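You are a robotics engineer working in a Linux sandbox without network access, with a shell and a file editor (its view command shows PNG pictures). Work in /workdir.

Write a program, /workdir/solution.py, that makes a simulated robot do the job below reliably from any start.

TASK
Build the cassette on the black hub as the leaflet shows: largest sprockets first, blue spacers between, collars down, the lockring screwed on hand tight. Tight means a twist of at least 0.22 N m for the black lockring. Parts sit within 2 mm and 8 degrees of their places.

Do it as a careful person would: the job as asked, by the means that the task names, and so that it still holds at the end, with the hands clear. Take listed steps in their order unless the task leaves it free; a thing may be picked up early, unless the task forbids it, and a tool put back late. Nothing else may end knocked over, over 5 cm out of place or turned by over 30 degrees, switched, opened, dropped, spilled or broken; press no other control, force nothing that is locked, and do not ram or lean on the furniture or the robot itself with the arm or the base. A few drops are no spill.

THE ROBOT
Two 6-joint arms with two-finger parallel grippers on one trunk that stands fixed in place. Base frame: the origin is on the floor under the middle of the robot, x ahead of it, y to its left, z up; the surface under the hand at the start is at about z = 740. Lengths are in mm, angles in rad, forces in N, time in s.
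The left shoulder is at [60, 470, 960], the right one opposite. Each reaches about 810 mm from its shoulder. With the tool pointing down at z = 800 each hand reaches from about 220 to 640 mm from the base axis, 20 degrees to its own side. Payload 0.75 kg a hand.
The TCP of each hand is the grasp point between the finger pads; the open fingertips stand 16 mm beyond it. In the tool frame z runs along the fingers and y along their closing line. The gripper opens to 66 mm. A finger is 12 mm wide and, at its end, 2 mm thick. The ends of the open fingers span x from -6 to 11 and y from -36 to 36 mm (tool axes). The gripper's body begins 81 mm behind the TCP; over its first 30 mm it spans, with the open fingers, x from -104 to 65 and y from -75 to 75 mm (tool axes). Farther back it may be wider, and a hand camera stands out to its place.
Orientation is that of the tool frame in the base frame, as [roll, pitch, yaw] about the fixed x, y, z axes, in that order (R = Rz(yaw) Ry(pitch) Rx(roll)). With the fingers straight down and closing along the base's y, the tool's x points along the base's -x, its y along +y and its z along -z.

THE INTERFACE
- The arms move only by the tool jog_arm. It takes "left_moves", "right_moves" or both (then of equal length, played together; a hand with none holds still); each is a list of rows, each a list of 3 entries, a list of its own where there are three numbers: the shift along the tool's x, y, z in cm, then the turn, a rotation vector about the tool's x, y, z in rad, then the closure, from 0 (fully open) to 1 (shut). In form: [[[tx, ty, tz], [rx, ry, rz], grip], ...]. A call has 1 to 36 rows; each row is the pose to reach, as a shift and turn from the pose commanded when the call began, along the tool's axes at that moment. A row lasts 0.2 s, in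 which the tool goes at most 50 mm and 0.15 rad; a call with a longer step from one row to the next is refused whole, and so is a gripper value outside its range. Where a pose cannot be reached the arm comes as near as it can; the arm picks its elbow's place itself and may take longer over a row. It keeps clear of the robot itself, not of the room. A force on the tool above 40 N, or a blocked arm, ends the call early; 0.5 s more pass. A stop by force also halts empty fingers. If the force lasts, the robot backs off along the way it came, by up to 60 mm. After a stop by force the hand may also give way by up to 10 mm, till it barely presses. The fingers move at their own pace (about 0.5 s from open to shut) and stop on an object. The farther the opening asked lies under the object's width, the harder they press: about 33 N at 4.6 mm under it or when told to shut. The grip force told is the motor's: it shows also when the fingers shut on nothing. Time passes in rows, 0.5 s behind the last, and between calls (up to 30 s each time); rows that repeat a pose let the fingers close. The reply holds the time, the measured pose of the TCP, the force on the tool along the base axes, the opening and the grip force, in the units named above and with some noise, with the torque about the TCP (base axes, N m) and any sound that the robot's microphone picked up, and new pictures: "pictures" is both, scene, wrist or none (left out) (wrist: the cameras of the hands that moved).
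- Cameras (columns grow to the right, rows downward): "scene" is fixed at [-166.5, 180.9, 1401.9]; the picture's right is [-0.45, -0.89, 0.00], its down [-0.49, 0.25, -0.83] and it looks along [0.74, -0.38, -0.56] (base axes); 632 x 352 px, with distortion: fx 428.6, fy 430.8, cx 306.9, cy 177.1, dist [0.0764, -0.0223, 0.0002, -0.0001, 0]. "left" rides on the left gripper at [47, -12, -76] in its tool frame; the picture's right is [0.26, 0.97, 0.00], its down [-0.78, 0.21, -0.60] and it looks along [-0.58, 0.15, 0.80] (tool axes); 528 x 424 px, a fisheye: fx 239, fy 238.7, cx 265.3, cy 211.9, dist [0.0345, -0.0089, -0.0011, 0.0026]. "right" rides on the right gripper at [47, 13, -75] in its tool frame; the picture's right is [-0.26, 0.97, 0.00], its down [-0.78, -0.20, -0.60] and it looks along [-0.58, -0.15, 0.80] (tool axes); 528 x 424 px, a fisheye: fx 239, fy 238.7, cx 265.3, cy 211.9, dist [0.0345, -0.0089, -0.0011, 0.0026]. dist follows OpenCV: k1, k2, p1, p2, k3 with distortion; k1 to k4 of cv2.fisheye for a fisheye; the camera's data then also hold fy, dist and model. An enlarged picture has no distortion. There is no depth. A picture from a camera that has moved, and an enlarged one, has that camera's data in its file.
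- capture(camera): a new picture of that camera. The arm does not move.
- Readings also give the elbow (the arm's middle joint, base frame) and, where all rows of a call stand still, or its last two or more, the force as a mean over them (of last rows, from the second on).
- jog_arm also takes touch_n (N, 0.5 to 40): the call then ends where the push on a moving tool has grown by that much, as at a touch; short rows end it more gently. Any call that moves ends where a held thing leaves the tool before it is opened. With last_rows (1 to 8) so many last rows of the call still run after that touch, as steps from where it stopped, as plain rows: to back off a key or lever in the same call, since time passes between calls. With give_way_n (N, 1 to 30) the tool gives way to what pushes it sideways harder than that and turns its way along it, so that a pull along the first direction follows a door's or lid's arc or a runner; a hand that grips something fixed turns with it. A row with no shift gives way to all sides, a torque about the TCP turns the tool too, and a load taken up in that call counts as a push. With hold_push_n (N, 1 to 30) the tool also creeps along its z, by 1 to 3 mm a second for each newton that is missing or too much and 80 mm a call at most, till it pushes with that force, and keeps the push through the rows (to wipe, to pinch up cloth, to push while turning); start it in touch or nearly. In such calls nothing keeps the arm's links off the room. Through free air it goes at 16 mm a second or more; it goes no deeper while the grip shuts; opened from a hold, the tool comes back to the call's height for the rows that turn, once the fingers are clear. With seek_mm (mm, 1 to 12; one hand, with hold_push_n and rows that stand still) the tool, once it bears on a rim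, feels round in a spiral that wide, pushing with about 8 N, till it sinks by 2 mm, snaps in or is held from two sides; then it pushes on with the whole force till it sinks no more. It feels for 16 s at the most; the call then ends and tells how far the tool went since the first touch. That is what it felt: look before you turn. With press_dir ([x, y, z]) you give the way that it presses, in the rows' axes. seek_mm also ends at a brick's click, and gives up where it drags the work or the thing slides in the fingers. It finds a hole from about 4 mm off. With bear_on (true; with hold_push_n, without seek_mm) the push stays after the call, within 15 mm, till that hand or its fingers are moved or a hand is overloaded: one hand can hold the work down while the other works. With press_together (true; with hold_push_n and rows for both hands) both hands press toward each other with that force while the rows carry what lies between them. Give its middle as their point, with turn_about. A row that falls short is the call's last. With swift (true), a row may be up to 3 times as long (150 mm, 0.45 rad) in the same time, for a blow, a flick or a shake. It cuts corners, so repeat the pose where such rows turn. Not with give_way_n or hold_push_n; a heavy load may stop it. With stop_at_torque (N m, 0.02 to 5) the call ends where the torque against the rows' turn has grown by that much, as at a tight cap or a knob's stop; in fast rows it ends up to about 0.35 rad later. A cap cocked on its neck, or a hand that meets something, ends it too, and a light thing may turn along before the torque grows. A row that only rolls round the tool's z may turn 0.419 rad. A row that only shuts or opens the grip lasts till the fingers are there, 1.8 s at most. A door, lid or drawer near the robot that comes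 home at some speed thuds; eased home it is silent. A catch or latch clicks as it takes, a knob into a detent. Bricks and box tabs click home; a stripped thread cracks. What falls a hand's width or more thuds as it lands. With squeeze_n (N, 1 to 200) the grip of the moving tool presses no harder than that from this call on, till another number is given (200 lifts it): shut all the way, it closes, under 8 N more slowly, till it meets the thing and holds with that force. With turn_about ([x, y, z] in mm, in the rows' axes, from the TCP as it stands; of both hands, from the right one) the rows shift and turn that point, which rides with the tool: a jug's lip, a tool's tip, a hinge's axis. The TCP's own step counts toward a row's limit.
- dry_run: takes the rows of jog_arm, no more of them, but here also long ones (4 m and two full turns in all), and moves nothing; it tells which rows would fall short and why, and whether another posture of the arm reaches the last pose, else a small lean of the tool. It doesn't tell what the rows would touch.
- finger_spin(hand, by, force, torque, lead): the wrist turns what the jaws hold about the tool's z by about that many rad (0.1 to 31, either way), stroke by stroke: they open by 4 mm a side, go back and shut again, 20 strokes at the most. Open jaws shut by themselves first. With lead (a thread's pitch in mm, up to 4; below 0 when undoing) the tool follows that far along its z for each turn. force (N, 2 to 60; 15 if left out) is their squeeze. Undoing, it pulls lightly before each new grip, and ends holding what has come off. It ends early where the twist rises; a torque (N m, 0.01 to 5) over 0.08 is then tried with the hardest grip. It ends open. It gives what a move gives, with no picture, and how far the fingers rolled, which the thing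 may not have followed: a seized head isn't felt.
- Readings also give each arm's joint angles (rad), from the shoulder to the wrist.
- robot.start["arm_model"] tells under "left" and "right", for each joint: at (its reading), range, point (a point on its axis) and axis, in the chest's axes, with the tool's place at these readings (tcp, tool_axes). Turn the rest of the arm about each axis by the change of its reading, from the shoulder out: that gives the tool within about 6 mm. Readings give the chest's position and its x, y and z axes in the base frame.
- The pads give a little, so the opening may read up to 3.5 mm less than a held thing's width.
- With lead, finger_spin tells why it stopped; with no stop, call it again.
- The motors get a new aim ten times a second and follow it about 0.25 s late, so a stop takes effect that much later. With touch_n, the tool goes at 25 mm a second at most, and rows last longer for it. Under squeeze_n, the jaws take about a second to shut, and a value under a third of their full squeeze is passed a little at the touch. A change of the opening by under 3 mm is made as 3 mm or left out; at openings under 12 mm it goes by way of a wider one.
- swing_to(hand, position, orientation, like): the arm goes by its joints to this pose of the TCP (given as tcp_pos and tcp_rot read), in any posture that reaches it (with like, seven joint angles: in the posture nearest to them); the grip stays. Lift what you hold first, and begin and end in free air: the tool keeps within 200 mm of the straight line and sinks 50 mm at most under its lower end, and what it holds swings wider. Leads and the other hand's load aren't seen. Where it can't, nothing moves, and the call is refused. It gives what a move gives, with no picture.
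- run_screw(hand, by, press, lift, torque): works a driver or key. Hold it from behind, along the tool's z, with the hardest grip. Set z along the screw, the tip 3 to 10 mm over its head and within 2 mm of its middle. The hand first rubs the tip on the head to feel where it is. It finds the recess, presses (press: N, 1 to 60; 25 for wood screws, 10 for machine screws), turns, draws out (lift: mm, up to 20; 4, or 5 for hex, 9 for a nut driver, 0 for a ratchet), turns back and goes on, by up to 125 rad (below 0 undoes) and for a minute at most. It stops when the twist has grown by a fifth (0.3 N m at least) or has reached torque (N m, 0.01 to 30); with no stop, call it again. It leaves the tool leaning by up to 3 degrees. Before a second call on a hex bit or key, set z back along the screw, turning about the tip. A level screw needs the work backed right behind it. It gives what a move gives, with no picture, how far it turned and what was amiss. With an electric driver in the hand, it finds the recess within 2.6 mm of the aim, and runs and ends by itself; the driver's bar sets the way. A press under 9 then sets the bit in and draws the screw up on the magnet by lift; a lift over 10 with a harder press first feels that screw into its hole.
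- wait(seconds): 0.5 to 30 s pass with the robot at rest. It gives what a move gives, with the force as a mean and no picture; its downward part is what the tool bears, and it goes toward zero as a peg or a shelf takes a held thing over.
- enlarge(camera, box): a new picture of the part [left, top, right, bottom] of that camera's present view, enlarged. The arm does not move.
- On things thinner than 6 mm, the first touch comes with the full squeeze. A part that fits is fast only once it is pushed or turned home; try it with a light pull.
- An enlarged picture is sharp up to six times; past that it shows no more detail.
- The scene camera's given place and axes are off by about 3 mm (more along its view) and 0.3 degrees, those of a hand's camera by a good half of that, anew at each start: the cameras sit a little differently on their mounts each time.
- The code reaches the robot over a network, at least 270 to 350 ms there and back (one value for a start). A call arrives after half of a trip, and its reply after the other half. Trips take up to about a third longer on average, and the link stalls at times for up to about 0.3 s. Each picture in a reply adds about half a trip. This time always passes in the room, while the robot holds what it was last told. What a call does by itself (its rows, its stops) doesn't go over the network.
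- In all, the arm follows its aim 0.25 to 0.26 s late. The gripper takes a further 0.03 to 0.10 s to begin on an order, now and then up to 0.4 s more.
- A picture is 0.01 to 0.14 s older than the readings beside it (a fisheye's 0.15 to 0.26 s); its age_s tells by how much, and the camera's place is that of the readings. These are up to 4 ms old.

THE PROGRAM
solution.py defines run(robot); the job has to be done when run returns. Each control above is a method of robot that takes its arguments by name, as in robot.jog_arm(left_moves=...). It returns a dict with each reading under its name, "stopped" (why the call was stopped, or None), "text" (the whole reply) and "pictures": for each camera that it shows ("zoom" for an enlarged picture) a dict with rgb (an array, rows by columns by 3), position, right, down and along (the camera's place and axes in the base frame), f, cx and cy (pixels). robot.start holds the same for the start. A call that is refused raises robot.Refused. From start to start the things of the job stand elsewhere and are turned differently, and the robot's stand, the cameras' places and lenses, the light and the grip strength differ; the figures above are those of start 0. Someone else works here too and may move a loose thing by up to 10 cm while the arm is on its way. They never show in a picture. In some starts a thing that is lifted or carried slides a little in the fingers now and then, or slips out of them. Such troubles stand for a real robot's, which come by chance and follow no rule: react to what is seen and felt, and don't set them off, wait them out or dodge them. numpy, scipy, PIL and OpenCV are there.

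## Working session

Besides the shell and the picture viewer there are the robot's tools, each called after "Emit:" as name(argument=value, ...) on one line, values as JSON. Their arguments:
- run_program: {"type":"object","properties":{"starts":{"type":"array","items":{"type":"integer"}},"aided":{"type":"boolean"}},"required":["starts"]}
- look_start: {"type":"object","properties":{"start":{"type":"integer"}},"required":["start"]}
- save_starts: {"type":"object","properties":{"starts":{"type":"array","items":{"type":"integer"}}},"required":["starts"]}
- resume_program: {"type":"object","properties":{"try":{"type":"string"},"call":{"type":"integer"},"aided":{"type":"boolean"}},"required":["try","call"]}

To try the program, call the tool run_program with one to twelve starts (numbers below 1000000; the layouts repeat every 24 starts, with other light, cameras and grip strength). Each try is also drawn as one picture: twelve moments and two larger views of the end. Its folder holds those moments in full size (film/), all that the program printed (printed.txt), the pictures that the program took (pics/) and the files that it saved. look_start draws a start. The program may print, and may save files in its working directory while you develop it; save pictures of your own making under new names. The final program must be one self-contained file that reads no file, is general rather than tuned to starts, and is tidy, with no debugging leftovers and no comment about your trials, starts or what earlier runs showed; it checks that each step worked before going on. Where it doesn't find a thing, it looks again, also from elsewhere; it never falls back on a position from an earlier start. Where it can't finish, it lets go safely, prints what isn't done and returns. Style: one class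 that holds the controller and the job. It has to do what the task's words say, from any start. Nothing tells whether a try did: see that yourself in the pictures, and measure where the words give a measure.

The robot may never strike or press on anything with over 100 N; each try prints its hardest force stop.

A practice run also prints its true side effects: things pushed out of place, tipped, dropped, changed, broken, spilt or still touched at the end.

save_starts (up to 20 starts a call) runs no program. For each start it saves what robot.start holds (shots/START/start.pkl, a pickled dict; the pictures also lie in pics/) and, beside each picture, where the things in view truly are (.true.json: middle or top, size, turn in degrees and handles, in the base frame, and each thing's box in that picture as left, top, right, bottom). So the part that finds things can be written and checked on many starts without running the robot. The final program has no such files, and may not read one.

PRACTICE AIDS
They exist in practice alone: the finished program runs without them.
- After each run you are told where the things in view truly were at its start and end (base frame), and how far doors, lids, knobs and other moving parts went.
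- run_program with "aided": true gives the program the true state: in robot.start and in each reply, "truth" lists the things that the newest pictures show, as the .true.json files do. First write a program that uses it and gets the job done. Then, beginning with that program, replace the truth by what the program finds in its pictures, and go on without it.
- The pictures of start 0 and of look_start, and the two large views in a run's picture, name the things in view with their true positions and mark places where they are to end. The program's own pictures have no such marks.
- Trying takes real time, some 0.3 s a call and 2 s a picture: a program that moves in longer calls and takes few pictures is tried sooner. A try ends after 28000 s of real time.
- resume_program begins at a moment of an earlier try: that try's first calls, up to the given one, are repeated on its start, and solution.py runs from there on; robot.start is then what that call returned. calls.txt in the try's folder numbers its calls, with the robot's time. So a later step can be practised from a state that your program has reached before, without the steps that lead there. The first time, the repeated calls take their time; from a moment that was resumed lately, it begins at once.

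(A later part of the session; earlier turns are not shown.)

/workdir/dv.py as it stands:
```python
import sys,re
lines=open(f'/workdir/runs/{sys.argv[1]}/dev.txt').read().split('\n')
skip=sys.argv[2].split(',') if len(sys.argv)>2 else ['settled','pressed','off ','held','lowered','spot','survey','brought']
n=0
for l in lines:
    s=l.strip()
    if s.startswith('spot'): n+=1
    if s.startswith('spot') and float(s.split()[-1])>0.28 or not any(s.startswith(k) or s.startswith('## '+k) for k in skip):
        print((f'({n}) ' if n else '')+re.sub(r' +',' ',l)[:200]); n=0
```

```bash
cd /workdir && cat src/e_parts.py src/g_spot.py
```

```text
# ---------------------------------------------------------------- the parts, in the leaflet's order

HUB_HEIGHT = 157.0
SPLINE_LENGTH = 35.0
PLATE = 1.8
FINGER_END = 16.0
FINGER_EDGES = (-6.0, 11.0)
OPEN_WIDTH = 66.0
TOUCH_DOWN = 2.5  # how far the fingertips aim under a surface that they are to rest on
LEANS = {14: 1.0, 0: 0.6, 22: 0.5, -14: 0.4, 30: 0.3, 38: 0.2, -28: 0.15, 46: 0.15}  # degrees, and their worth


def pitch_radius(teeth):
    return 6.35 / np.sin(np.pi / teeth)


def standing(name, teeth, height, slot, grip, release):
    """A sprocket in the holder, which the left hand slides on by its faces."""
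    radius = pitch_radius(teeth) + 1.4
    return Record(name=name, kind="sprocket", teeth=teeth, radius=radius, height=height, bore=16.2, grip=grip,
                  release=release, hand="left", slab="holder", home=shift(slot, 0, 9.5 + radius) @ turn_y(np.pi / 2))


def lying(name, kind, teeth, peg):
    """A part on the peg board, which the right hand slides on by its rim."""
    radius, height, bore, rest = {"spacer": (20.75, 2.52, 18.0, 23.3), "lockring": (19.5, 14.0, 11.0, 17.0),
                                  "sprocket": (pitch_radius(max(teeth, 11)) + 1.4, 4.3, 16.2, 24.1)}[kind]
    return Record(name=name, kind=kind, teeth=teeth, radius=radius, height=height, bore=bore, grip=bore - 4,
                  release=None, hand="right", slab="board", home=shift(*peg, rest))


def cassette_parts():
    """A part's frame lies in its middle, with z toward the lockring; rim is the z of its widest plate, and grip the
    fingertips' distance from its axis when they pinch its faces.  The other levels are those of its underside, from
    the top of the freehub: bottom when it is seated, release when the fingers can go no deeper."""
    parts = [standing("sprocket cluster", 30, 10.44, 41, 28, -33.5),
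             lying("first spacer", "spacer", 0, (-85, -42)),
             standing("21-tooth sprocket", 21, PLATE, -40, 27, -9.5),
             lying("second spacer", "spacer", 0, (0, 42)),
             standing("19-tooth sprocket", 19, PLATE, 80, 26, -8.0),
             lying("third spacer", "spacer", 0, (85, -42)),
             standing("17-tooth sprocket", 17, PLATE, -80, 25, -6.0),
             standing("15-tooth sprocket", 15, 4.3, 0, 23.5, -6.0),
             lying("13-tooth sprocket", "sprocket", 13, (-85, 42)),
             lying("11-tooth sprocket", "sprocket", 11, (0, -42)),
             lying("lockring", "lockring", 0, (85, 42))]
    stack = -SPLINE_LENGTH
    for part in parts:
        part.bottom, stack = (-2.6 if part.kind == "lockring" else stack), stack + part.height
        part.rim = {"spacer": 0.0, "lockring": 3.3, "sprocket": (part.height - PLATE) / 2}[part.kind]
        part.mass, part.rim = (0.3, -part.rim) if part.teeth == 30 else (0.002 * part.teeth, part.rim)
        part.state, part.pose, part.tried = "home", None, []
        part.grasps = sorted(face_grasps(part) + edge_grasps(part), key=lambda grasp: -grasp.worth)
    return parts


# A grasp has the tool's pose T in the part's frame, the width between the shut and between the open fingers, and
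# the way back that frees them.  With one marked own, the part's hand can slide it on the hub.

def face_grasps(part):
    """Grasps across the part's thickness."""
    middle, width = (part.rim, PLATE) if part.teeth == 15 else (0.0, part.height)
    tool = shift(-part.grip - FINGER_END, 0, middle) @ turn_y(np.pi / 2)
    return [Record(T=turn_z(a * DEG) @ tool @ turn_z(roll * DEG), kind="face", own=part.hand == "left", worth=worth,
                   width=width, spread=part.height + gap, back=part.radius - part.grip + 15, press=0.0, at_hub=None)
            for a in range(0, 360, 5) for roll in (-90, 90) for gap, worth in ((18, 1.0), (9, 0.5))]


def pinch(lean, height, floor):
    """The tool from above, closing along y and leaning by so many degrees toward x, with its pads centred on
    the point (0, 0, height) and their lowest corners at floor."""
    lean, depth = lean * DEG, height - floor
    inward = min(depth / max(np.tan(2 * abs(lean)), 1e-3), np.ptp(FINGER_EDGES) / 2 - depth * np.tan(abs(lean)))
    side, corner = (1, FINGER_EDGES[1]) if lean >= 0 else (-1, FINGER_EDGES[0])
    return shift(-side * inward, 0, floor) @ POINT_DOWN @ turn_y(-lean) @ shift(-corner, 0, -FINGER_END)


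def edge_grasps(part):
    """Grasps from above or below, across the whole part or across its wall from the bore to the rim.  The fingers
    reach past the widest plate by some depth or, with none, down to what the part lies on."""
    spans = []
    if 2 * part.radius < OPEN_WIDTH - 8:
        spans += [("rim", -part.radius, np.arange(36) * 10 * DEG, depth, worth)
                  for depth, worth in ((3.7 if part.teeth else 4.6, 1.0), (None, 0.5))]
    if part.kind != "lockring":
        count = part.teeth or 18
        spans += [("wall", part.bore - 2, np.arange(count) * 2 * np.pi / count - np.pi / 2, depth, worth)
                  for depth, worth in ((7.5, 0.5), (4.0, 0.3), (None, 0.2))]
    grasps = []
    for (kind, inner, headings, depth, worth), side, lean in product(spans, (1, -1), LEANS):
        height, width = side * part.rim, part.radius - inner
        floor, press = (height - depth, 0.0) if depth else (-part.height / 2, TOUCH_DOWN)
        if floor < height - 10 or kind == "wall" and (part.height / 2 - height) * np.tan(abs(lean) * DEG) > 3.6:
            continue
        tool = shift(0, (part.radius + inner) / 2, -press) @ pinch(lean, height, floor)
        grasps += [Record(T=turn_z(a) @ (tool if side > 0 else POINT_DOWN @ tool), kind=kind,
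                          own=kind == "rim" and side > 0, worth=worth * LEANS[lean], width=width,
                          spread=min(width + 16, OPEN_WIDTH), back=30, press=press, at_hub=None) for a in headings]
    return grasps


def hooks(part):
    """Poses of the shut fingers in the bore of a resting part or on its upper face, in the form of grasps.  The
    slack is how far the fingers move before the part follows."""
    up = part.pose[:3, 2] * np.sign(part.pose[2, 2])
    top = part.pose[:3, 3] + up * part.height / 2
    spots = [(top - 4.0 * UP, part.bore - 6, 1.0)]
    spots += [(top + (part.bore + part.radius) / 2 * unit(np.cross(up, level(a * DEG))) - TOUCH_DOWN * UP, 0.0, 0.2)
              for a in range(0, 360, 60)]
    tip = np.array([(x, y, FINGER_END) for x in FINGER_EDGES for y in (-2, 2)])
    found = []
    for heading, lean, roll in product(range(0, 360, 20), (14, 26, 38, 48), range(0, 360, 45)):
        R = turn_z(heading * DEG) @ POINT_DOWN @ turn_y(-lean * DEG) @ turn_z(roll * DEG)
        corners = carry(R, tip)
        lowest = corners[corners[:, 2].argmin()]
        point = np.r_[(lowest + corners.mean(0))[:2] / 2, lowest[2]]
        found += [Record(T=inverse(part.pose) @ pose(p=where - point) @ R, kind="hook", own=False, width=0, spread=0,
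                         worth=worth * (1 - lean / 100), back=30, press=TOUCH_DOWN, slack=slack)
                  for where, slack, worth in spots]
    return found


def pivoted(held, angle):
    """A held part's pose after it has turned about the fingers' closing line."""
    return pose(turn_y(angle)[:3, :3] @ held[:3, :3], held[:3, 3])


def alike(A, B, degrees):
    return np.trace(A[:3, :3].T @ B[:3, :3]) > 1 + 2 * np.cos(degrees * DEG) and np.linalg.norm((A - B)[:3, 3]) < 30


# ---------------------------------------------------------------- room to move

HAND_BALLS = np.array([[0, y, -85, 22] for y in (-58, -29, 0, 29, 58)]
                      + [[54, 0, -80, 25], [-60, 0, -122, 24], [-95, 0, -117, 30]]
                      + [[-3, 0, z, 38] for z in (-120, -160, -200)], float)
FINGER_TIPS = [len(HAND_BALLS) + k for k in (0, 1, 3, 4)]
FINGER_SKIN = np.array([(x, y, FINGER_END - back) for back in (0, 5, 10, 17, 25) for y in (0, 2.5 + 0.4 * back)
                        for x in np.linspace(FINGER_EDGES[0] - 0.3 * back, FINGER_EDGES[1] + 0.2 * back, 3)])
KEEP_OUT = [[0, 0, 0, 175, 110, 0, 835],  # the robot's body
            [400, -760, 0, 600, 100, 0, 2000],  # the wall on the right
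            [625, 300, 0, 55, 75, 0, 775],  # the next workplace: its tray, its hub and its parts
            [500, 435, 0, 0, 0, 50, 900],
            [570, 650, 0, 170, 130, 0, 800]]


def arm_balls(hand, q, errors, opening):
    """Balls (x, y, z, radius) that cover the forearm, the gripper and the fingers."""
    T = true_tool(hand, q, errors)
    elbow, wrist = links(hand, q)[0][:3, 3], carry(T, (0, 0, -HAND))
    fingers = [[x, side * (opening / 2 + y), z, r] for side in (-1, 1)
               for x, y, z, r in ((2, 1, 11, 6), (0, 6, -8, 13), (0, 14, -40, 26))]
    balls = np.vstack([HAND_BALLS, fingers])
    forearm = [[*(elbow + share * (wrist - elbow)), 38] for share in np.linspace(0, 0.85, 6)]
    return np.vstack([np.c_[carry(T, balls[:, :3]), balls[:, 3]], forearm])


def finger_points(T, openings):
    """Points on the ends of both fingers at these openings, as balls of no size."""
    points = np.vstack([(FINGER_SKIN + (0, opening / 2, 0)) * (1, side, 1) for opening in openings for side in (-1, 1)])
    return np.c_[carry(T, points), np.zeros(len(points))]


def part_balls(part, T):
    rim = carry(T, (part.radius - 6) * level(np.linspace(0, 2 * np.pi, 20, endpoint=False)))
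    return np.c_[rim, np.full(len(rim), max(6, part.height / 2 + 2))]


def bench_boxes(places, parts):
    """Boxes (x, y, heading, half length, half width, rounding, top) for the room, the slabs, pegs and slots."""
    boxes = KEEP_OUT + [[*places[name], slab.length / 2, slab.width / 2, 0, TABLE_Z + 10] for name, slab in SLABS.items()]
    for part in parts[:-1]:
        x, y = (slab_pose(places[part.slab]) @ part.home)[:2, 3]
        sizes = ([(0, 0, 15.5, 24), (20, 7, 0, 22)] if part.slab == "board" else
                 [(12, 36, 0, 38)] if part.teeth == 30 else [(8, 30, 0, 26)])
        boxes += [[x, y, places[part.slab][2], *size[:3], TABLE_Z + size[3]] for size in sizes]
    return np.array(boxes)


def leaflet_front(places, parts):
    """The leaflet stands at the back of the bench, behind all that lies there."""
    corners = [carry(slab_pose(places[name]), np.array([(1, 1, 0), (1, -1, 0), (-1, 1, 0), (-1, -1, 0)])
                     * (slab.length / 2, slab.width / 2, 0))[:, 0].max() for name, slab in SLABS.items()]
    return max([578] + corners + [part.pose[0, 3] + part.radius for part in parts if part.state == "found"]) + 12


def beside(others, balls):
    return Record(balls=np.vstack([others.balls, balls]), boxes=others.boxes, front=others.front)


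def gaps(balls, others):
    """Each ball's gap to the others' balls and boxes, the bench and the leaflet behind."""
    x, y, z, r = balls.T
    rounds = cdist(balls[:, :3], others.balls[:, :3]) - others.balls[:, 3]
    bx, by, heading, length, width, rounding, top = others.boxes.T[:, :, None]
    u, v = (np.abs((x - bx) * np.cos(a) + (y - by) * np.sin(a)) for a in (heading, heading + np.pi / 2))
    boxes = outside(outside(u - length, v - width) - rounding, z - top)
    leaflet = np.maximum.reduce([0.9 * (others.front - x) + 0.42 * (z - TABLE_Z), z - 1010, -420 - y])
    return np.minimum.reduce([rounds.min(1), boxes.min(0), z - TABLE_Z, leaflet]) - r


def clearance(balls, others):
    return gaps(balls, others).min()


def overlap(part, T, others):
    """How deep, summed over its rim, the part at T lies in other things."""
    rim = carry(T, part.radius * level(np.arange(72) * 5 * DEG))
    return np.maximum(2 - gaps(np.c_[rim, np.zeros(len(rim))], others), 0).sum()


def outside(a, b):
    """The distance from a corner's solid, given those from its two faces."""
    return np.hypot(np.maximum(a, 0), np.maximum(b, 0)) + np.minimum(np.maximum(a, b), 0)


def rough_outline(part, side):
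    """A part's outline about its widest plate, without the features that depend on the turn of its splines."""
    if part.teeth:
        return np.vstack([teeth_outline(part.teeth, [(0, side)]), circle(16.8, [(0, side)], True)])
    return part_outlines(part.kind, 0, side)[0] - np.outer((1, 0, 0, 0), part.rim * UP)


def levelled(T):
    axis = np.cross(T[:3, 2], UP) * np.sign(T[2, 2])
    return pose(turn(unit(axis) * np.arccos(min(abs(T[2, 2]), 1)))[:3, :3] @ T[:3, :3], T[:3, 3])


def facing(view, T):
    return T if (view.T[:3, 3] - T[:3, 3]) @ T[:3, 2] > 0 else T @ POINT_DOWN


def colour_fits(view, part, T):
    """Whether the part's face at T has the right colour."""
    ring = ((part.bore + 1 + min(part.radius, 21)) / 2 * level(np.arange(36) * 10 * DEG) + UP * part.height / 2)
    rgb = sample(view.rgb, project(view, carry(facing(view, T), ring)), 1.0)
    blue, dark = np.mean(tint(rgb, "blue") > 1) > 0.5, np.mean(rgb.max(1) < 0.6) > 0.5
    return {"spacer": blue, "lockring": dark and not blue, "sprocket": not blue}[part.kind]


def close_in(view, part, guess):
    """The part's pose and its fit, from a guess of its widest plate that may be off and the wrong side up."""
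    twists = np.array([-1, 0, 1]) * np.pi / 3 / part.teeth if part.teeth else [0]
    tilts = [np.array([a, b, 0]) * DEG for a in range(-10, 11, 5) for b in range(-10, 11, 5)]
    fits = []
    for side, flip in ((1, np.eye(4)), (-1, POINT_DOWN))[:1 + (part.height > 3)]:
        outline, T = rough_outline(part, side), facing(view, guess) @ flip
        for size in (1.0, 0.5):
            depths = [U for start in (T, levelled(T)) for U in deeper(view, start, size * np.arange(-15, 16, 3))]
            T = match(view, outline, [U @ turn_z(a) for U in depths for a in twists], 8 * size)
            T = match(view, outline, [T @ turn(size * tilt) for tilt in tilts], 2)
        fits.append(find_part(view, part, [T @ shift(0, 0, -part.rim)], 2, 20, [3, 3, 3, 0.05, 0.05]))
    T, share = max(fits, key=second)
    edge_on = abs(T[:3, 2] @ unit(T[:3, 3] - view.T[:3, 3])) < 0.2
    sunk = T[2, 3] - part.radius * np.hypot(*T[:2, 2]) < TABLE_Z - 9
    return T, share if colour_fits(view, part, T) and not edge_on and not sunk else 0.0


def mirrored(view, T):
    """The other pose in which a flat ring at T has the same outline."""
    return pose(turn(np.pi * unit(T[:3, 3] - view.T[:3, 3]))[:3, :3] @ T[:3, :3] @ turn_z(np.pi)[:3, :3], T[:3, 3])


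def spot(view, part, point, reach):
    """The part's pose and its fit, if it rests in any way within reach mm of this point of a surface."""
    eye, guesses = view.T[:3, 3], []
    for k in np.arange(0.5, 170):
        tilt = np.arccos(1 - k / 170) if k > 1 else 0.0
        for lift in (2, 14):
            height = part.radius * np.sin(tilt) + lift
            centre = eye + (point + 15 * UP - eye) * (eye[2] - point[2] - height) / (eye[2] - point[2] - 15)
            T = facing(view, pose(p=centre) @ turn_z(2.4 * k) @ turn_y(tilt))
            if T[:3, 2] @ unit(eye - centre) > 0.3:
                guesses += [T @ turn_z(2 * np.pi / 3 * n / max(part.teeth, 1)) for n in range(3 if part.teeth else 1)]
    view.maps[4] = edge_maps(view, 4)
    unmasked = Record(**{**vars(view), "free": np.ones_like(view.free)})
    tried, fits = [], []
    for T in islice(matches(unmasked, rough_outline(part, 1), guesses, reach, 4), 150):
        if len(tried) < 7 and all(np.linalg.norm(T[:2, 3] - U[:2, 3]) > 12 or T[:3, 2] @ U[:3, 2] < 0.9 for U in tried):
            tried.append(T)
            fits.append(close_in(view, part, T))
    return max(fits, key=second)
```

```bash
cd /workdir && python3 build.py src/z_dev.py src/zz_probe.py && tail -5 solution.py && python3 -c "import ast;ast.parse(open('solution.py').read())"
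```

```text
                part.state='found'
                for later in job.parts[k+1:-1]: later.bottom-=part.height
    job.insist(3,job.clear_hands)
SEED,SHARE=2,1.0
run=dev(probe)
```

Emit:
run_program(starts=[12,7], aided=true)

```text
start 12: the program ran to its end; ended at 6042 s after 2672 calls; force stops 0; side effects: none; picture: runs/033_start12/film.png
truly, at the start (base frame, mm): sprocket cluster middle [424.0, 81.0, 812.0], turned 80.0 degrees; blue spacer middle [424.0, -206.0, 763.0], turned -103.0 degrees; twenty-one-tooth sprocket middle [436.0, 161.0, 794.0], turned -10.0 degrees; blue spacer middle [385.0, -371.0, 763.0], turned -103.0 degrees; nineteen-tooth sprocket middle [415.0, 43.0, 790.0], turned -10.0 degrees; blue spacer middle [486.0, -308.0, 763.0], turned -103.0 degrees; seventeen-tooth sprocket middle [444.0, 201.0, 786.0], turned -10.0 degrees; fifteen-tooth sprocket middle [431.0, 122.0, 782.0], turned -100.0 degrees; thirteen-tooth sprocket middle [506.0, -225.0, 764.0], turned -103.0 degrees; eleven-tooth sprocket middle [405.0, -288.0, 764.0], turned -103.0 degrees; black lockring middle [466.0, -391.0, 757.0], turned -103.0 degrees; sprocket holder middle [431.0, 122.0, 759.0], turned -100.0 degrees; peg board middle [445.0, -298.0, 752.0], turned -103.0 degrees; yellow scrap tray middle [620.0, 290.0, 755.0], turned -90.0 degrees
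truly, at the end (base frame, mm): 
Trouble: the sprocket cluster left the fingers
Trouble: a pose is out of the left arm's reach
Trouble: the sprocket cluster lay where it could not be gripped
Trouble: the sprocket cluster lay where it could not be gripped
Trouble: the sprocket cluster lay where it could not be gripped
Trouble: a pose is out of the left arm's reach
Trouble: a pose is out of the left arm's reach
Trouble: the first spacer left the fingers
Trouble: the 21-tooth sprocket left the fingers
Trouble: the second spacer left the fingers
Trouble: the 19-tooth sprocket left the fingers
Trouble: right hand out of reach, approached as far as the arm can
Trouble: right hand out of reach, approached as far as the arm can
Trouble: the 17-tooth sprocket left the fingers
Trouble: the 15-tooth sprocket left the fingers
Trouble: the 13-tooth sprocket is not in its place
Trouble: the 13-tooth sprocket left the fingers
Trouble: the 11-tooth sprocket left the fingers
Trouble: the 11-tooth sprocket is not to be seen in the fingers
Trouble: right hand out of reach, approached as far as the arm can
Trouble: the 11-tooth sprocket is not to be seen in the fingers
Trouble: the 11-tooth sprocket has slid in the fingers
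Trouble: the 11-tooth sprocket is not to be seen in the fingers
Trouble: a pose is out of the right arm's reach
Trouble: the lockring left the fingers
Trouble: the lockring is not to be seen in the fingers
Trouble: the lockring has slid in the fingers
Trouble: a pose is out of the right arm's reach
Trouble: a pose is out of the right arm's reach
Trouble: a pose is out of the right arm's reach
Trouble: a pose is out of the right arm's reach

start 7: the program ran to its end; ended at 2533 s after 1258 calls; force stops 0; side effects: none; picture: runs/033_start7/film.png
truly, at the start (base frame, mm): sprocket cluster middle [495.0, 50.0, 812.0], turned 78.0 degrees; blue spacer middle [465.0, -273.0, 763.0], turned -86.0 degrees; twenty-one-tooth sprocket middle [511.0, 130.0, 794.0], turned -12.0 degrees; blue spacer middle [476.0, -443.0, 763.0], turned -86.0 degrees; nineteen-tooth sprocket middle [485.0, 13.0, 790.0], turned -12.0 degrees; blue spacer middle [554.0, -352.0, 763.0], turned -86.0 degrees; seventeen-tooth sprocket middle [520.0, 169.0, 786.0], turned -12.0 degrees; fifteen-tooth sprocket middle [504.0, 91.0, 782.0], turned -102.0 degrees; thirteen-tooth sprocket middle [549.0, -268.0, 764.0], turned -86.0 degrees; eleven-tooth sprocket middle [470.0, -358.0, 764.0], turned -86.0 degrees; black lockring middle [560.0, -437.0, 757.0], turned -86.0 degrees; sprocket holder middle [504.0, 90.0, 759.0], turned -102.0 degrees
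truly, at the end (base frame, mm): sprocket cluster middle [613.0, 3.0, 745.0], turned 142.0 degrees; blue spacer middle [510.0, -105.0, 864.0], turned 10.0 degrees; twenty-one-tooth sprocket middle [510.0, -105.0, 866.0], turned -9.0 degrees; blue spacer middle [510.0, -105.0, 873.0], turned 90.0 degrees; nineteen-tooth sprocket middle [510.0, -105.0, 870.0], turned -10.0 degrees; blue spacer middle [510.0, -105.0, 868.0], turned -139.0 degrees; seventeen-tooth sprocket middle [510.0, -105.0, 875.0], turned 110.0 degrees; fifteen-tooth sprocket middle [510.0, -105.0, 878.0], turned -10.0 degrees; thirteen-tooth sprocket middle [510.0, -105.0, 882.0], turned -170.0 degrees; eleven-tooth sprocket middle [510.0, -105.0, 886.0], turned -130.0 degrees; black lockring middle [510.0, -105.0, 899.0], turned 103.0 degrees; peg board middle [512.0, -355.0, 752.0], turned -86.0 degrees
Trouble: the sprocket cluster left the fingers
Trouble: there is no room to grip the sprocket cluster
Trouble: there is no room to grip the sprocket cluster
Trouble: there is no room to grip the sprocket cluster
Trouble: there is no room to grip the sprocket cluster
Trouble: there is no room to grip the sprocket cluster
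Trouble: there is no room to grip the sprocket cluster
Trouble: the first spacer left the fingers
Trouble: the 21-tooth sprocket left the fingers
Trouble: the second spacer left the fingers
Trouble: the 19-tooth sprocket left the fingers
Trouble: the third spacer left the fingers
Trouble: the 17-tooth sprocket left the fingers
Trouble: the fingers missed the 17-tooth sprocket
Trouble: the 17-tooth sprocket is not in its place
Trouble: the 15-tooth sprocket left the fingers
Trouble: row 1 steps farther than a row can; nothing moved
Trouble: the 13-tooth sprocket left the fingers
Trouble: the 11-tooth sprocket left the fingers
Trouble: the lockring left the fingers
```

```bash
cd /workdir && python3 dv.py 033_start12 | head -150
```

```text
hub [513.77 -98.5 897.93] [0.08 0.78 0.93] [0. 0. 0.03] 0.76
 grasp left face True 0.0 1.0 0.72 0.37 41.77
 close [ 0.53 -0.5 0.57] [ 1.06 0.54 119.72] 0.49
 take left face True 0.0 1.0 0.73 0.37
 gripped 10.2 23.2 [ 0.14 -0.34 0.09] [-3.7, 3.3, 0.2]
call 49 heard thud
## drop sprocket cluster [569.11 -24.52 964.44]
TROUBLE the sprocket cluster left the fingers
(65)  spot [570. 60. 745.] [614.6 15.84 744.54] [-0. 0.01 -1. ] 0.72
 confirm [614.88 15.71 743.26] [ 0. 0. -1.] 0.52
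 drag left 0.12 [ 0.31 -0.53 -0.79] [-0.39 0.68 -0.62] [-61.28 51.42 0. ]
 close [ 1.07 -0.38 0.08] [ -0.17 -0.58 -119.85] 0.61
TROUBLE a pose is out of the left arm's reach
(1)  spot [615.64 16.54 745. ] [616.45 15.08 745.15] [-0.01 0. -1. ] 0.73
 confirm [615.16 15.5 743.38] [ 0. 0. -1.] 0.52
 drag left 0.12 [ 0.31 -0.53 -0.79] [-0.39 0.68 -0.62] [-61.28 51.42 0. ]
 close [ 0.52 -0.55 0.1 ] [-0.46 -0.16 0.16] 0.62
 dragged [ 2.5 -1.06 0.76] [-3.3, 1.8, -0.4]
TROUBLE the sprocket cluster lay where it could not be gripped
(3)  spot [554.07 -2.35 745. ] [614.38 18.12 744.71] [ 0. -0. -1.] 0.6
 confirm [614.21 18.17 744.3 ] [-0. -0. -1.] 0.54
 drag left 0.12 [ 0.31 -0.53 -0.79] [-0.39 0.68 -0.62] [-61.28 51.42 0. ]
 close [1.46 0.56 1.06] [-0.05 -0.36 -0.18] 0.62
 dragged [ 1.3 -1.46 0.72] [-5.6, 2.9, 0.0]
TROUBLE the sprocket cluster lay where it could not be gripped
(3)  spot [551.94 0.8 745. ] [612.74 20.83 744.49] [ 0. -0. -1.] 0.6
 confirm [612.55 20.74 744.09] [-0. -0. -1.] 0.53
 drag left 0.12 [ 0.31 -0.53 -0.79] [-0.39 0.68 -0.62] [-61.28 51.42 0. ]
 close [1.47 0.31 0.84] [-0.05 -0.32 -0.19] 0.63
 dragged [ 2.54 -3.26 1.98] [-2.4, 1.6, -1.0]
TROUBLE the sprocket cluster lay where it could not be gripped
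(3)  spot [550.11 3.12 745. ] [610.1 23.96 744.79] [ 0. -0. -1.] 0.58
 confirm [610.32 23.82 744.17] [-0. -0. -1.] 0.54
 drag left 0.12 [ 0.31 -0.53 -0.79] [-0.39 0.68 -0.62] [-40. 69.28 0. ]
 close [-1.09 1.28 0.99] [ 0.07 0.33 -120.18] 0.63
TROUBLE a pose is out of the left arm's reach
(1)  spot [608.95 24.8 745. ] [609.81 23.71 745.24] [-0.01 -0. -1. ] 0.71
 confirm [608.33 24.24 743.49] [ 0. 0. -1.] 0.52
 drag left 0.12 [ 0.31 -0.53 -0.79] [-0.39 0.68 -0.62] [-40. 69.28 0. ]
 close [-0.55 -0.8 0.29] [ -0.53 0.37 -119.83] 0.63
TROUBLE a pose is out of the left arm's reach
## GAVE UP sprocket cluster a pose is out of the left arm's reach lost
 grasp right rim True 0.0 1.0 0.82 0.7 82.06
 close [-1.15 -0.41 0.03] [0.01 0.01 0. ] 0.7
 take right rim True 0.0 1.0 0.82 0.7
 gripped 40.8 22.6 [ 0.39 -0.38 -0.16] [-2.4, -0.7, 0.3]
## drop first spacer [ 429.03 -199.03 793.37]
TROUBLE the first spacer left the fingers
(1)  spot [ 428.09 -199.77 745. ] [ 428.69 -200.29 763.13] [0. 0. 1.] 0.73
 confirm [ 428.68 -200.23 763.96] [-0. -0. 1.] 0.67
 grasp right rim True 0.0 1.0 0.83 0.7 82.17
 close [-0.08 0.12 -0.58] [-0.12 0.17 -0. ] 0.68
 take right rim True 0.0 1.0 0.83 0.7
 gripped 40.6 22.5 [0. 0.04 0.09] [-3.2, -0.7, 0.2]
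 seat [ 0.02 -0.22 0.97] [ 0.26 -0.07 -0. ] 0.45 hub [-0.32 0.94 -0.19] 0.76
## done first spacer call 321 t 797.6 real 810
 grasp left face True 0.0 1.0 0.97 0.34 41.05
 close [ 0.9 -3.75 -0.7 ] [ 0.04 0.17 122.79] 0.57
 take left face True 0.0 1.0 0.67 0.36
 gripped 0.8 23.0 [ 0.07 0.64 -1.02] [-1.8, 1.7, 0.2]
## drop 21-tooth sprocket [444.59 161.41 925.1 ]
TROUBLE the 21-tooth sprocket left the fingers
(1)  spot [437.18 166.4 745. ] [454.36 169.68 776.13] [-0.1 -0.57 0.82] 0.53
 confirm [453.57 170.14 775.81] [-0.09 -0.57 0.82] 0.59
 grasp left wall False 0.0 0.15 0.57 None 0.86
 close [ 0.14 1.31 -0.27] [ 0.07 -0.01 0. ] 0.66
 take left wall False 0.0 0.25 0.36 None
 gripped 26.5 23.5 [ 0.23 -0.75 -0.13] [-7.5, 7.1, -0.1]
 meeting right face True 1.0 0.93 None 0.21 [ 39.69 41.74 82.32 90.29 66.85 -124.04]
 close [-3.64 1.46 1.39] [ -2.05 0.46 -122.16] 0.7
 take right face True 0.0 1.0 0.93 None
 gripped 1.1 22.6 [-0.26 0.34 -0.28] [-1.9, -2.0, -0.3]
 meeting left face True 1.0 0.49 0.36 0.44 [ 48.41 15.78 95.58 29.35 47.82 -99.15]
 close [4.27 3.62 1.42] [ 0.19 -0.18 -115.89] 0.49
 take left face True 0.0 1.0 0.43 0.36
 gripped 0.8 22.7 [-0.64 -1.39 1.34] [1.1, -0.3, -0.3]
 wide 0.74
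 seat [ 0.45 -0.48 13.14] [-0.6 4.52 -1. ] 0.21 hub [-0.04 -0.4 -0.4 ] 0.71
 seat [-0.19 0.2 9.41] [-1.46 9.81 -0.62] 0.5 hub [-0.47 -0.69 -0.73] 0.69
 seat [0.09 0.37 0.36] [-0.09 0.07 0.31] 0.62 hub [0.67 0.52 0.23] 0.71
## done 21-tooth sprocket call 424 t 1062.2 real 1086
 grasp right rim True 0.0 1.0 0.81 0.7 81.94
 close [0.43 0.07 0.3 ] [0.06 0. 0. ] 0.67
 take right rim True 0.0 1.0 0.81 0.7
 gripped 40.5 23.3 [-0.12 0.46 -0.08] [0.9, 1.1, 0.2]
call 441 heard thud
## drop second spacer [ 503.13 -109.02 933.67]
TROUBLE the second spacer left the fingers
(14)  spot [ 400. -140. 745.] [ 386.49 -152.92 742.1 ] [0.1 0.03 0.99] 0.71
 confirm [ 386.03 -152.3 741.45] [-0. -0. 1.] 0.72
 grasp right rim True 2.5 0.5 0.76 0.67 38.8
 close [-0.71 0.3 -0.04] [0.08 0.04 0. ] 0.68
 take right rim True 2.5 0.5 0.76 0.67
 gripped 40.1 22.8 [-2.35 -0.34 -2.55] [3.0, 2.6, 0.6]
 seat [-0.39 -0.42 1.85] [ 1.41 -1.19 0. ] 0.47 hub [0.23 0.94 0.03] 0.74
## done second spacer call 503 t 1189.6 real 1214
 grasp left face True 0.0 1.0 0.79 0.35 41.01
 close [0.44 0.78 0.11] [-0.14 0.18 2.64] 0.5
 take left face True 0.0 1.0 0.77 0.35
 gripped 0.8 23.0 [-0.21 -0.39 -0.51] [-0.6, 1.5, 0.1]
## drop 19-tooth sprocket [513.47 -98.8 914.43]
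TROUBLE the 19-tooth sprocket left the fingers
(435) ## GAVE UP 19-tooth sprocket the 19-tooth sprocket is nowhere to be seen lost
 grasp right rim True 0.0 1.0 0.87 -1.0 8.68
 close [ 1.78 0.77 -0.23] [ 0.02 0.05 -0. ] 0.58
 take right rim True 0.0 1.0 0.87 -1.0
 gripped 40.6 23.2 [-0.13 -0.38 -0.43] [1.7, 0.4, -0.2]
 meeting left face False 1.0 0.93 None 0.21 [ 36.7 33.46 102.94 95.05 72.2 -130.49]
call 1060 jog_arm t 2254.1 STOP None [('right hand out of reach, approached as far as the arm can', "row 19 (row 19: the arm would meet the robot's body; short by 15.0 mm and 0.122 rad)")] [301.4, 419
TROUBLE right hand out of reach, approached as far as the arm can
## drop third spacer [ 194.66 -272.54 845.67]
(5)  spot [ 266.12 -273.17 745. ] [ 248.9 -266.06 740.49] [-0.16 -0.03 0.99] 0.35
 confirm [ 250.96 -265.61 742.4 ] [-0. -0.01 1. ] 0.49
 grasp right rim True 2.5 0.5 0.68 -1.0 3.42
 close [ 0.03 1.14 -0.09] [-0.67 -0.49 -0. ] 0.46
 take right rim True 2.5 0.5 0.66 -1.0
call 1078 jog_arm t 2287.0 STOP None [('right hand out of reach, approached as far as the arm can', "row 6 (row 6: the arm would meet the robot's body; short by 7.0 mm and 0.0 rad)")] [301.8, 419.7, 1
TROUBLE right hand out of reach, approached as far as the arm can
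 grasp right rim True 2.5 0.5 0.65 -1.0 3.26
 close [-0.07 1.35 -0.65] [ 0.73 1.32 -0. ] 0.7
 take right rim True 2.5 0.5 0.68 -1.0
 gripped 40.6 22.7 [-0.13 -1.16 -3.1 ] [1.4, 0.3, -0.1]
 seat [ 0.15 -0.11 1.47] [ 3.03 -1.26 0. ] 0.44 hub [-0.47 1.2 -0.13] 0.73
## done third spacer call 1134 t 2378.6 real 2594
 grasp left face True 0.0 1.0 0.68 0.35 39.87
 close [ 1.09 -0.44 -1.46] [ 0.13 -2.31 2.34] 0.58
 take left face True 0.0 1.0 0.74 0.35
 gripped 0.8 22.5 [ 0.05 -0.25 -1.34] [-5.9, 4.3, -0.1]
## drop 17-tooth sprocket [442.96 207.41 839.11]
TROUBLE the 17-tooth sprocket left the fingers
(1)  spot [441.64 208.78 745. ] [448.23 256.01 746.78] [0.03 0.17 0.98] 0.71
 confirm [447.02 256.14 745.68] [0.03 0.17 0.99] 0.63
 grasp left wall False 0.0 0.3 0.78 None 2.34
 close [ 2.18 0.13 -0.72] [-0.25 0.24 0.11] 0.64
 take left wall False 0.0 0.3 0.64 None
 gripped 18.1 22.9 [-0.64 -0.08 -0.16] [1.6, -0.2, 0.4]
 meeting right face True 1.0 0.92 None 0.2 [40.67 36.29 87.03 74.98 65.19 6.85]
 close [-2.22 -0.16 0.21] [-0.37 -0.19 -0.15] 0.59
 take right face True 0.0 1.0 0.92 None
 gripped 1.1 23.0 [-0.04 -1. -0.89] [2.5, 4.2, 0.1]
 meeting left face True 1.0 0.75 0.36 0.45 [ 41.14 27.31 81.2 41.77 71.17 132.76]
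 close [-1.54 1.23 0.84] [ 0.14 -0.38 0.24] 0.58
 take left face True 0.0 1.0 0.75 0.36
 gripped 1.0 23.0 [-0.71 -0.23 -0.31] [-2.1, 0.7, -0.5]
 wide 0.61
 seat [ 0.08 0.4 -0.09] [ 0. -0.01 0.15] 0.51 hub [-0.41 0.87 0.13] 0.72
## done 17-tooth sprocket call 1231 t 2602.6 real 2814
 grasp left face True 0.0 1.0 0.67 0.36 40.35
 close [0.13 4.32 1.67] [ -0.37 -0.4 117.53] 0.52
 take left face True 0.0 1.0 0.6 0.36
```

View /workdir/runs/033_start12/film.png

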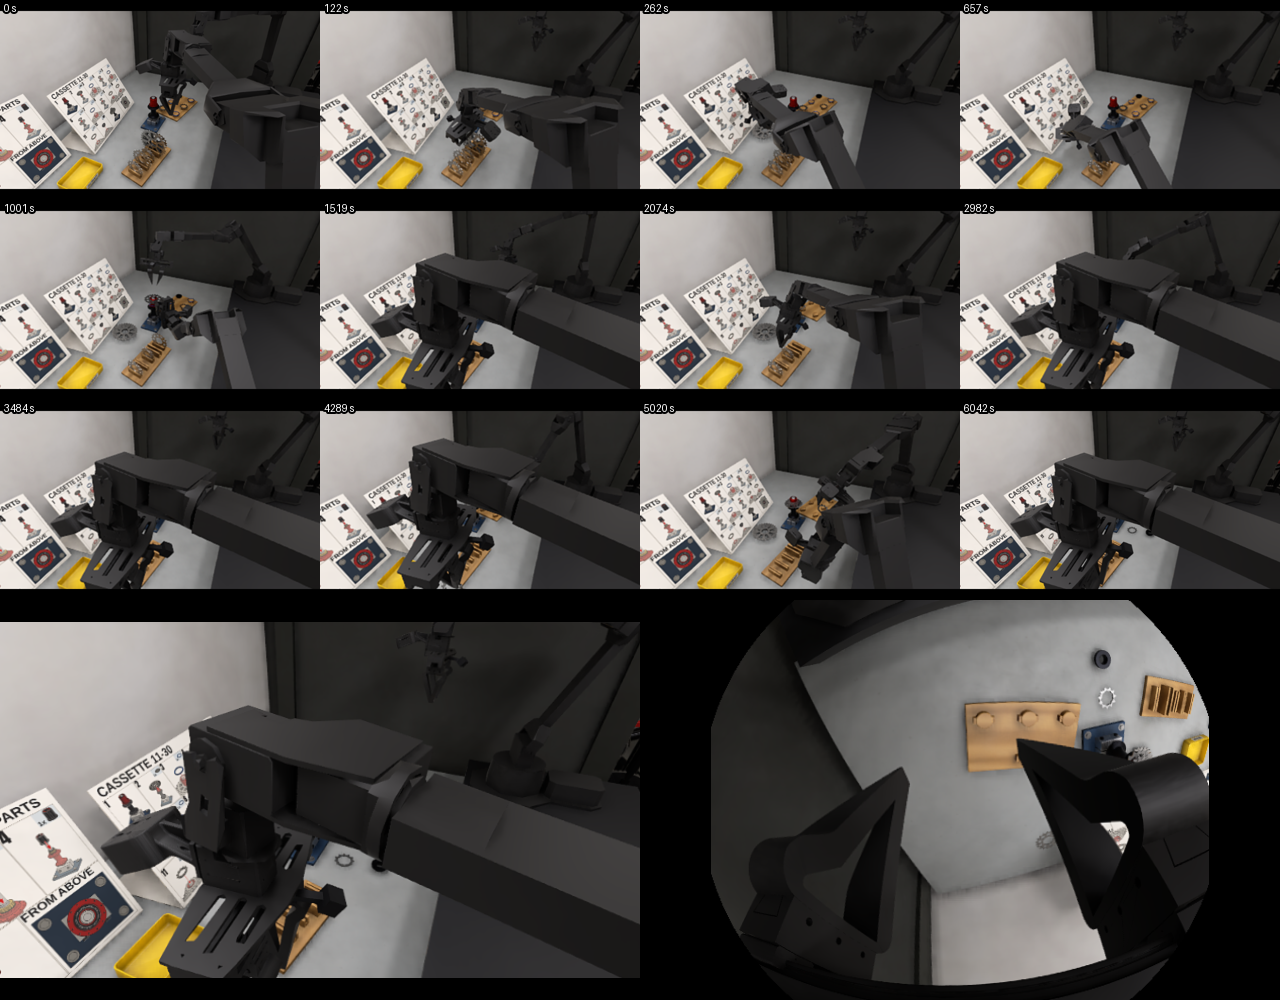

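```bash
cd /workdir && python3 dv.py 033_start12 | sed -n 151,330p
```

```text
 gripped 0.8 22.7 [ 0.24 -0.27 -0.49] [-2.7, 2.1, -0.4]
## drop 15-tooth sprocket [433.01 126.95 825.84]
TROUBLE the 15-tooth sprocket left the fingers
(10)  spot [431.71 127.71 745. ] [431.61 125.67 780.4 ] [ 0.16 0.99 -0.01] 0.34
 confirm [430.44 124.82 779.92] [0.16 0.99 0. ] 0.35
 grasp left face True 0.0 1.0 0.88 0.36 41.85
 close [ 0.18 -0.67 1.37] [ -0.29 0.16 -48.5 ] 0.24
 close [ 0.4 -0.91 1.32] [ 0.03 0.3 71.41] 0.33
 take left face True 0.0 1.0 0.7 0.36
 gripped 1.0 23.3 [-0.04 -0.21 -1.03] [-0.6, 0.9, 0.7]
 wide 0.31
 wide 0.3
 wide 0.34
 wide 0.32
 wide 0.36
 seat [-0.05 -0.3 -2.52] [-0.1 0.62 -0.23] 0.39 hub [-0.29 0.81 -0.13] 0.73
## done 15-tooth sprocket call 1312 t 2774.3 real 2975
 grasp right rim True 0.0 1.0 0.76 0.08 8.76
 close [ 5.16 5.38 -6.76] [ 0.04 0.01 -57.97] 0.06
 close [ 5.51 4.81 -7.82] [ 0. -0.01 -142.81] 0.05
slab board [-0.55 1.27 0. ]
 grasp right rim True 0.0 1.0 0.75 0.08 8.76
 close [ 1.94 7.91 -13.13] [ 0.01 -0.01 -89.25] 0.07
 close [ 4.5 4.97 -7.21] [ 0.01 -0.01 -63.88] 0.07
TROUBLE the 13-tooth sprocket is not in its place
(1)  spot [ 510.11 -218.27 745. ] [ 520.51 -217.88 762.03] [ 0.49 -0.1 0.87] 0.63
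 confirm [ 520.2 -218.24 762.16] [ 0.48 -0.1 0.87] 0.75
 grasp right rim True 0.0 1.0 0.25 0.08 8.0
 close [-0.99 1.08 0.78] [-0.1 -0.07 0.04] 0.77
 take right rim True 0.0 1.0 0.29 0.08
 gripped 54.3 23.5 [-2.38 0.97 -4.25] [-12.9, -6.1, 1.0]
## drop 13-tooth sprocket [ 514.19 -100.02 924.33]
TROUBLE the 13-tooth sprocket left the fingers
(435) ## GAVE UP 13-tooth sprocket the 13-tooth sprocket is nowhere to be seen lost
 grasp right rim True 0.0 1.0 0.89 -1.0 8.9
 close [-0.41 -0.43 0.25] [ 0.03 0.05 -0.11] 0.72
 take right rim True 0.0 1.0 0.89 -1.0
 gripped 45.9 22.6 [-0.2 -0.19 0.01] [0.7, 0.8, -0.1]
 meeting left face False 1.0 0.92 None 0.2 [ 38.08 32.84 87.19 64.58 72.81 -147.36]
 close [ 0.4 0.34 -0.16] [ 0.28 -0.27 -0.08] 0.43
 take left face False 0.0 1.0 0.92 None
 gripped 3.9 23.0 [ 0.3 0.24 -0.35] [-0.7, 0.5, 0.5]
 meeting right rim True 1.0 0.98 -1.0 0.11 [ 38.38 42.49 94.2 105.42 77.18 111.62]
call 1922 heard thud
## drop 11-tooth sprocket [343.5 1.66 911.91]
TROUBLE the 11-tooth sprocket left the fingers
(8)  spot [409.43 -83.19 745. ] [ 417.92 -136.62 742.56] [-0. -0. -1.] 0.51
 confirm [ 417.39 -138.16 742.2 ] [ 0. 0. -1.] 0.51
 grasp right rim False 2.5 0.5 0.71 None 3.55
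 close [ 2.02 1.23 -0.38] [ 0.09 -0.12 -0.04] 0.52
 take right rim False 2.5 0.5 0.71 None
 gripped 45.5 23.1 [-1.13 0.16 -2.53] [3.4, 3.0, -1.3]
 meeting left face False 1.0 0.93 None 0.2 [ 37.76 29.99 96.97 79.06 65.97 -93.69]
 close [-1.21 -1.52 1.2 ] [ 0.03 0.07 -0.32] 0.48
 take left face False 0.0 1.0 0.93 None
 gripped 3.9 23.6 [-0.22 -0.76 -0.86] [3.7, -5.4, 1.4]
 meeting right face False 1.0 0.93 None 0.1 [ 78.31 28.55 111.86 -118.66 55.11 127.76]
 close [-7.83 -5.61 -2.51] [-0.28 0.56 -0.54] 0.49
 take right face False 0.0 1.0 0.93 None
 gripped 3.9 22.7 [-0.75 -0.3 -2.05] [0.4, 2.6, 0.7]
 meeting left face False 1.0 0.9 None 0.2 [ 34.87 30.93 103. 88.48 70.66 -100.48]
 close [ 1.36 0.17 -1.7 ] [-0.11 -0.29 0.56] 0.62
 take left face False 0.0 1.0 0.9 None
 gripped 3.9 23.1 [-0.56 -0.81 -1.03] [4.3, -6.0, 0.7]
 wide 0.18
TROUBLE the 11-tooth sprocket is not to be seen in the fingers
 meeting right face False 1.0 0.9 None 0.1 [ 71.45 26.14 80.35 -31.82 52.53 -2.24]
 close [1.79 3.88 1.53] [ 0.45 1.5 -167.07] 0.42
 take right face False 0.0 1.0 0.9 None
 gripped 3.9 23.1 [-1.02 -1.06 0.19] [-3.2, -1.7, 0.8]
 meeting left face False 1.0 0.93 None 0.2 [ 73.99 36.2 121.95 -145.1 84.63 106.71]
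call 2038 jog_arm t 4344.9 STOP None [('right hand out of reach, approached as far as the arm can', "row 20 (row 20: the arm would meet the robot's body; short by 16.0 mm and 0.087 rad)")] [302.8, 420
TROUBLE right hand out of reach, approached as far as the arm can
 meeting left face False 1.0 0.95 None 0.21 [ 45.73 38.08 122.94 144.83 87.95 -11.57]
 close [10.5 1.56 0.65] [ -3.2 -2.44 -21.26] 0.49
 take left face False 0.0 1.0 0.95 None
 gripped 3.9 22.9 [-0.34 0.84 -1.3 ] [0.7, -2.2, -0.6]
 meeting right face False 1.0 0.93 None 0.1 [49.64 19.57 98.49 57.97 33.06 93.25]
 close [ 0.85 -1.42 -1.62] [ -0.36 1.28 159.73] 0.5
 take right face False 0.0 1.0 0.93 None
 gripped 3.9 23.1 [-0.56 -0.08 0.4 ] [-0.1, 0.1, 0.3]
 meeting left face False 1.0 0.95 None 0.21 [ 47.24 31.58 126.44 147.82 77.28 -4.44]
 close [-0.09 1.66 0.56] [ 0.51 0.1 -3.11] 0.62
 take left face False 0.0 1.0 0.95 None
 gripped 3.9 23.4 [ 0.71 0.34 -1.22] [3.4, -4.9, 1.2]
 wide 0.08
TROUBLE the 11-tooth sprocket is not to be seen in the fingers
 meeting right rim True 1.0 0.96 -1.0 0.11 [ 38.24 38.12 89.23 89.04 70.44 -67.74]
 route lacks right 0.28 3 [ 2.66 137.93]
 close [ 0.15 -3.45 -0.54] [-0.69 -0.52 -2.7 ] 0.67
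 take right rim True 0.0 1.0 0.97 -1.0
 gripped 45.9 23.4 [ 0.75 -0.14 -0.26] [-0.6, -2.2, 0.6]
 meeting left face False 1.0 0.89 None 0.2 [ 46.27 21.2 94.81 44.23 49.16 -127.36]
 close [1.64 0.36 1.25] [-0.1 -0.16 0.15] 0.52
 take left face False 0.0 1.0 0.89 None
 gripped 3.6 22.9 [ 0.12 -1.22 -0.33] [1.1, -4.0, -0.6]
 meeting right rim True 1.0 1.0 -1.0 0.11 [ 41.07 35.57 106.25 116.77 67.37 128.21]
 close [ 0.04 0.1 -2.4 ] [-0.98 -0.9 -0.12] 0.7
 take right rim True 0.0 1.0 0.97 -1.0
 gripped 45.9 22.8 [-0.14 -0.49 -0.26] [1.4, 1.0, 0.0]
 wide 0.71
TROUBLE the 11-tooth sprocket has slid in the fingers
 meeting left face False 1.0 0.9 None 0.2 [ 44.74 24.55 89.21 42.68 56.56 -22.67]
 close [ 1. -0.74 -0.69] [ 0.31 -0.2 0.22] 0.61
 take left face False 0.0 1.0 0.91 None
 gripped 4.0 22.9 [ 0.69 -0.69 0.6 ] [-1.7, 0.6, 0.8]
 meeting right face False 1.0 0.93 None 0.1 [ 82.53 35.22 87.64 -78.8 65.82 -111.62]
 close [2.09 0.57 0.27] [-0.44 -0.53 1.18] 0.66
 take right face False 0.0 1.0 0.89 None
 gripped 3.9 23.1 [-0.13 -0.69 0.08] [5.1, 6.4, 0.1]
 meeting left face False 1.0 0.91 None 0.2 [ 72.08 16.07 106.12 -68.18 39.2 66.69]
 close [-3.08 -0.21 0.44] [-0.16 -0.01 -0.2 ] 0.62
 take left face False 0.0 1.0 0.91 None
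 gripped 3.7 22.3 [ 0.16 -0.44 -0.63] [-1.7, 1.4, -0.4]
 wide 0.14
TROUBLE the 11-tooth sprocket is not to be seen in the fingers
 meeting right rim True 1.0 0.9 -1.0 0.1 [ 39.65 39.77 74.96 69.27 73.7 126.79]
 close [ 2.01 3.3 -1.71] [ 0.44 0.11 -3.61] 0.67
 take right rim True 0.0 1.0 0.9 -1.0
 gripped 45.9 23.0 [ 0.37 -0.63 -0.24] [-1.0, -3.3, -0.2]
 meeting left face False 1.0 0.94 None 0.21 [ 39.78 27.01 113.64 109.19 61.04 -114.56]
 close [-0.42 3.96 -4.28] [ -3.02 -3.95 -35.68] 0.24
 close [ 0.9 3.99 -4.61] [ -0.24 -5. -77.94] 0.25
 take left face False 0.0 1.0 0.75 None
 gripped 3.9 22.9 [ 0.06 -0.34 0.49] [9.5, -12.1, 5.2]
 meeting right rim True 1.0 0.97 -1.0 0.11 [ 46.5 39.1 113.71 142.11 77.23 -98.09]
 close [ 1.56 -4.75 0.62] [-0.69 2.14 77.06] 0.73
 take right rim True 0.0 1.0 0.97 -1.0
 gripped 46.3 23.1 [ 1.06 -0.77 0.08] [-0.8, -3.9, 0.1]
TROUBLE a pose is out of the right arm's reach
## GAVE UP 11-tooth sprocket a pose is out of the right arm's reach held
 grasp right rim True 0.0 1.0 0.87 -1.0 8.66
 close [-0.19 0.06 -0.39] [ 0.02 -0.03 0. ] 0.74
 take right rim True 0.0 1.0 0.86 -1.0
 gripped 37.7 22.6 [0.58 0.56 0.23] [6.5, 0.4, 0.8]
 meeting left face False 1.0 0.97 None 0.21 [ 76.01 35.64 116.78 -135.27 79.73 126.78]
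## drop lockring [ 400.62 -394.25 857.89]
TROUBLE the lockring left the fingers
(6)  spot [ 378.53 -455.7 745. ] [ 356.29 -464.97 745.47] [-0.01 0. -1. ] 0.54
 confirm [ 355.74 -464.91 746.07] [-0. 0. -1.] 0.66
 grasp right rim False 2.5 0.5 0.71 None 3.53
 close [-0.12 0.13 -0.14] [-0.31 -0.28 -0. ] 0.72
 take right rim False 2.5 0.5 0.72 None
 gripped 38.0 22.3 [-0.4 -0.3 -4.1] [0.1, -2.9, 3.6]
 meeting left face False 1.0 0.92 None 0.2 [ 38.72 33.34 85.21 61.67 72.99 -144.85]
 close [-0.54 -1.03 -2.57] [ 0.13 -0.29 0. ] 0.47
 take left face False 0.0 1.0 0.92 None
 gripped 13.5 23.0 [-0.72 -0.39 -0.45] [-0.5, 4.4, -0.5]
 meeting right rim True 1.0 0.98 -1.0 0.11 [ 38.78 39.53 89.21 92.59 71.18 -16.73]
 close [ 0.82 1.46 -0.9 ] [ 0.21 0.15 -45. ] 0.58
 take right rim True 0.0 1.0 0.98 -1.0
 gripped 38.0 23.0 [0.16 0.17 0.55] [1.2, 1.2, 1.2]
 meeting left face False 1.0 0.92 None 0.2 [ 42.13 25.55 91.62 53.98 59.43 -122.21]
 close [-1.81 -2.99 2.57] [ 0.19 0.2 -0. ] 0.54
 take left face False 0.0 1.0 0.9 None
 gripped 13.4 22.9 [ 0.19 -0.54 0.64] [-0.6, -1.8, -0.7]
 wide 0.07
TROUBLE the lockring is not to be seen in the fingers
 meeting right face False 1.0 0.98 None 0.11 [ 41.09 44.21 99.91 120.39 80.37 26.03]
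 close [-0.75 3.45 -1.71] [ 0.06 0.34 -35. ] 0.51
 take right face False 0.0 1.0 0.97 None
 gripped 13.5 23.2 [-0.26 0.85 -1.14] [3.2, 4.1, 0.7]
 meeting left face False 1.0 0.94 None 0.21 [ 41.07 36.63 118.35 129.65 82.78 140.91]
 close [ 4.25 -3.18 0.58] [ -0.28 -0.2 -45. ] 0.57
 take left face False 0.0 1.0 0.86 None
 gripped 13.4 23.1 [ 0.66 -0.3 -0.45] [1.1, -0.9, 0.8]
 meeting right face False 1.0 0.92 None 0.1 [ 75.32 22.35 107.64 -98.37 37.16 71.68]
 close [-2.79 -5.17 3.18] [ 0.48 0.29 25. ] 0.58
 take right face False 0.0 1.0 0.92 None
 gripped 13.5 23.1 [-0.6 0.56 -0.59] [2.9, 2.6, 0.4]
 route lacks right 3.19 3 [19.82 -4.36]
 wide 0.29
TROUBLE the lockring has slid in the fingers
 meeting left face False 1.0 0.9 None 0.2 [ 77.66 38.32 114.42 -129.91 83.8 -92.63]
 close [ 0.37 -4.63 4.87] [ -0.35 1.8 -45. ] 0.51
 take left face False 0.0 1.0 0.89 None
 gripped 13.5 22.6 [-0.82 -2.65 0.53] [0.9, -1.5, 0.3]
 meeting right face False 1.0 1.0 None 0.11 [39.25 40.82 78.28 77.32 72.78 59.77]
 close [-1.65 -2.46 -4.03] [-0.06 -0.51 0. ] 0.5
 take right face False 0.0 1.0 0.57 None
```

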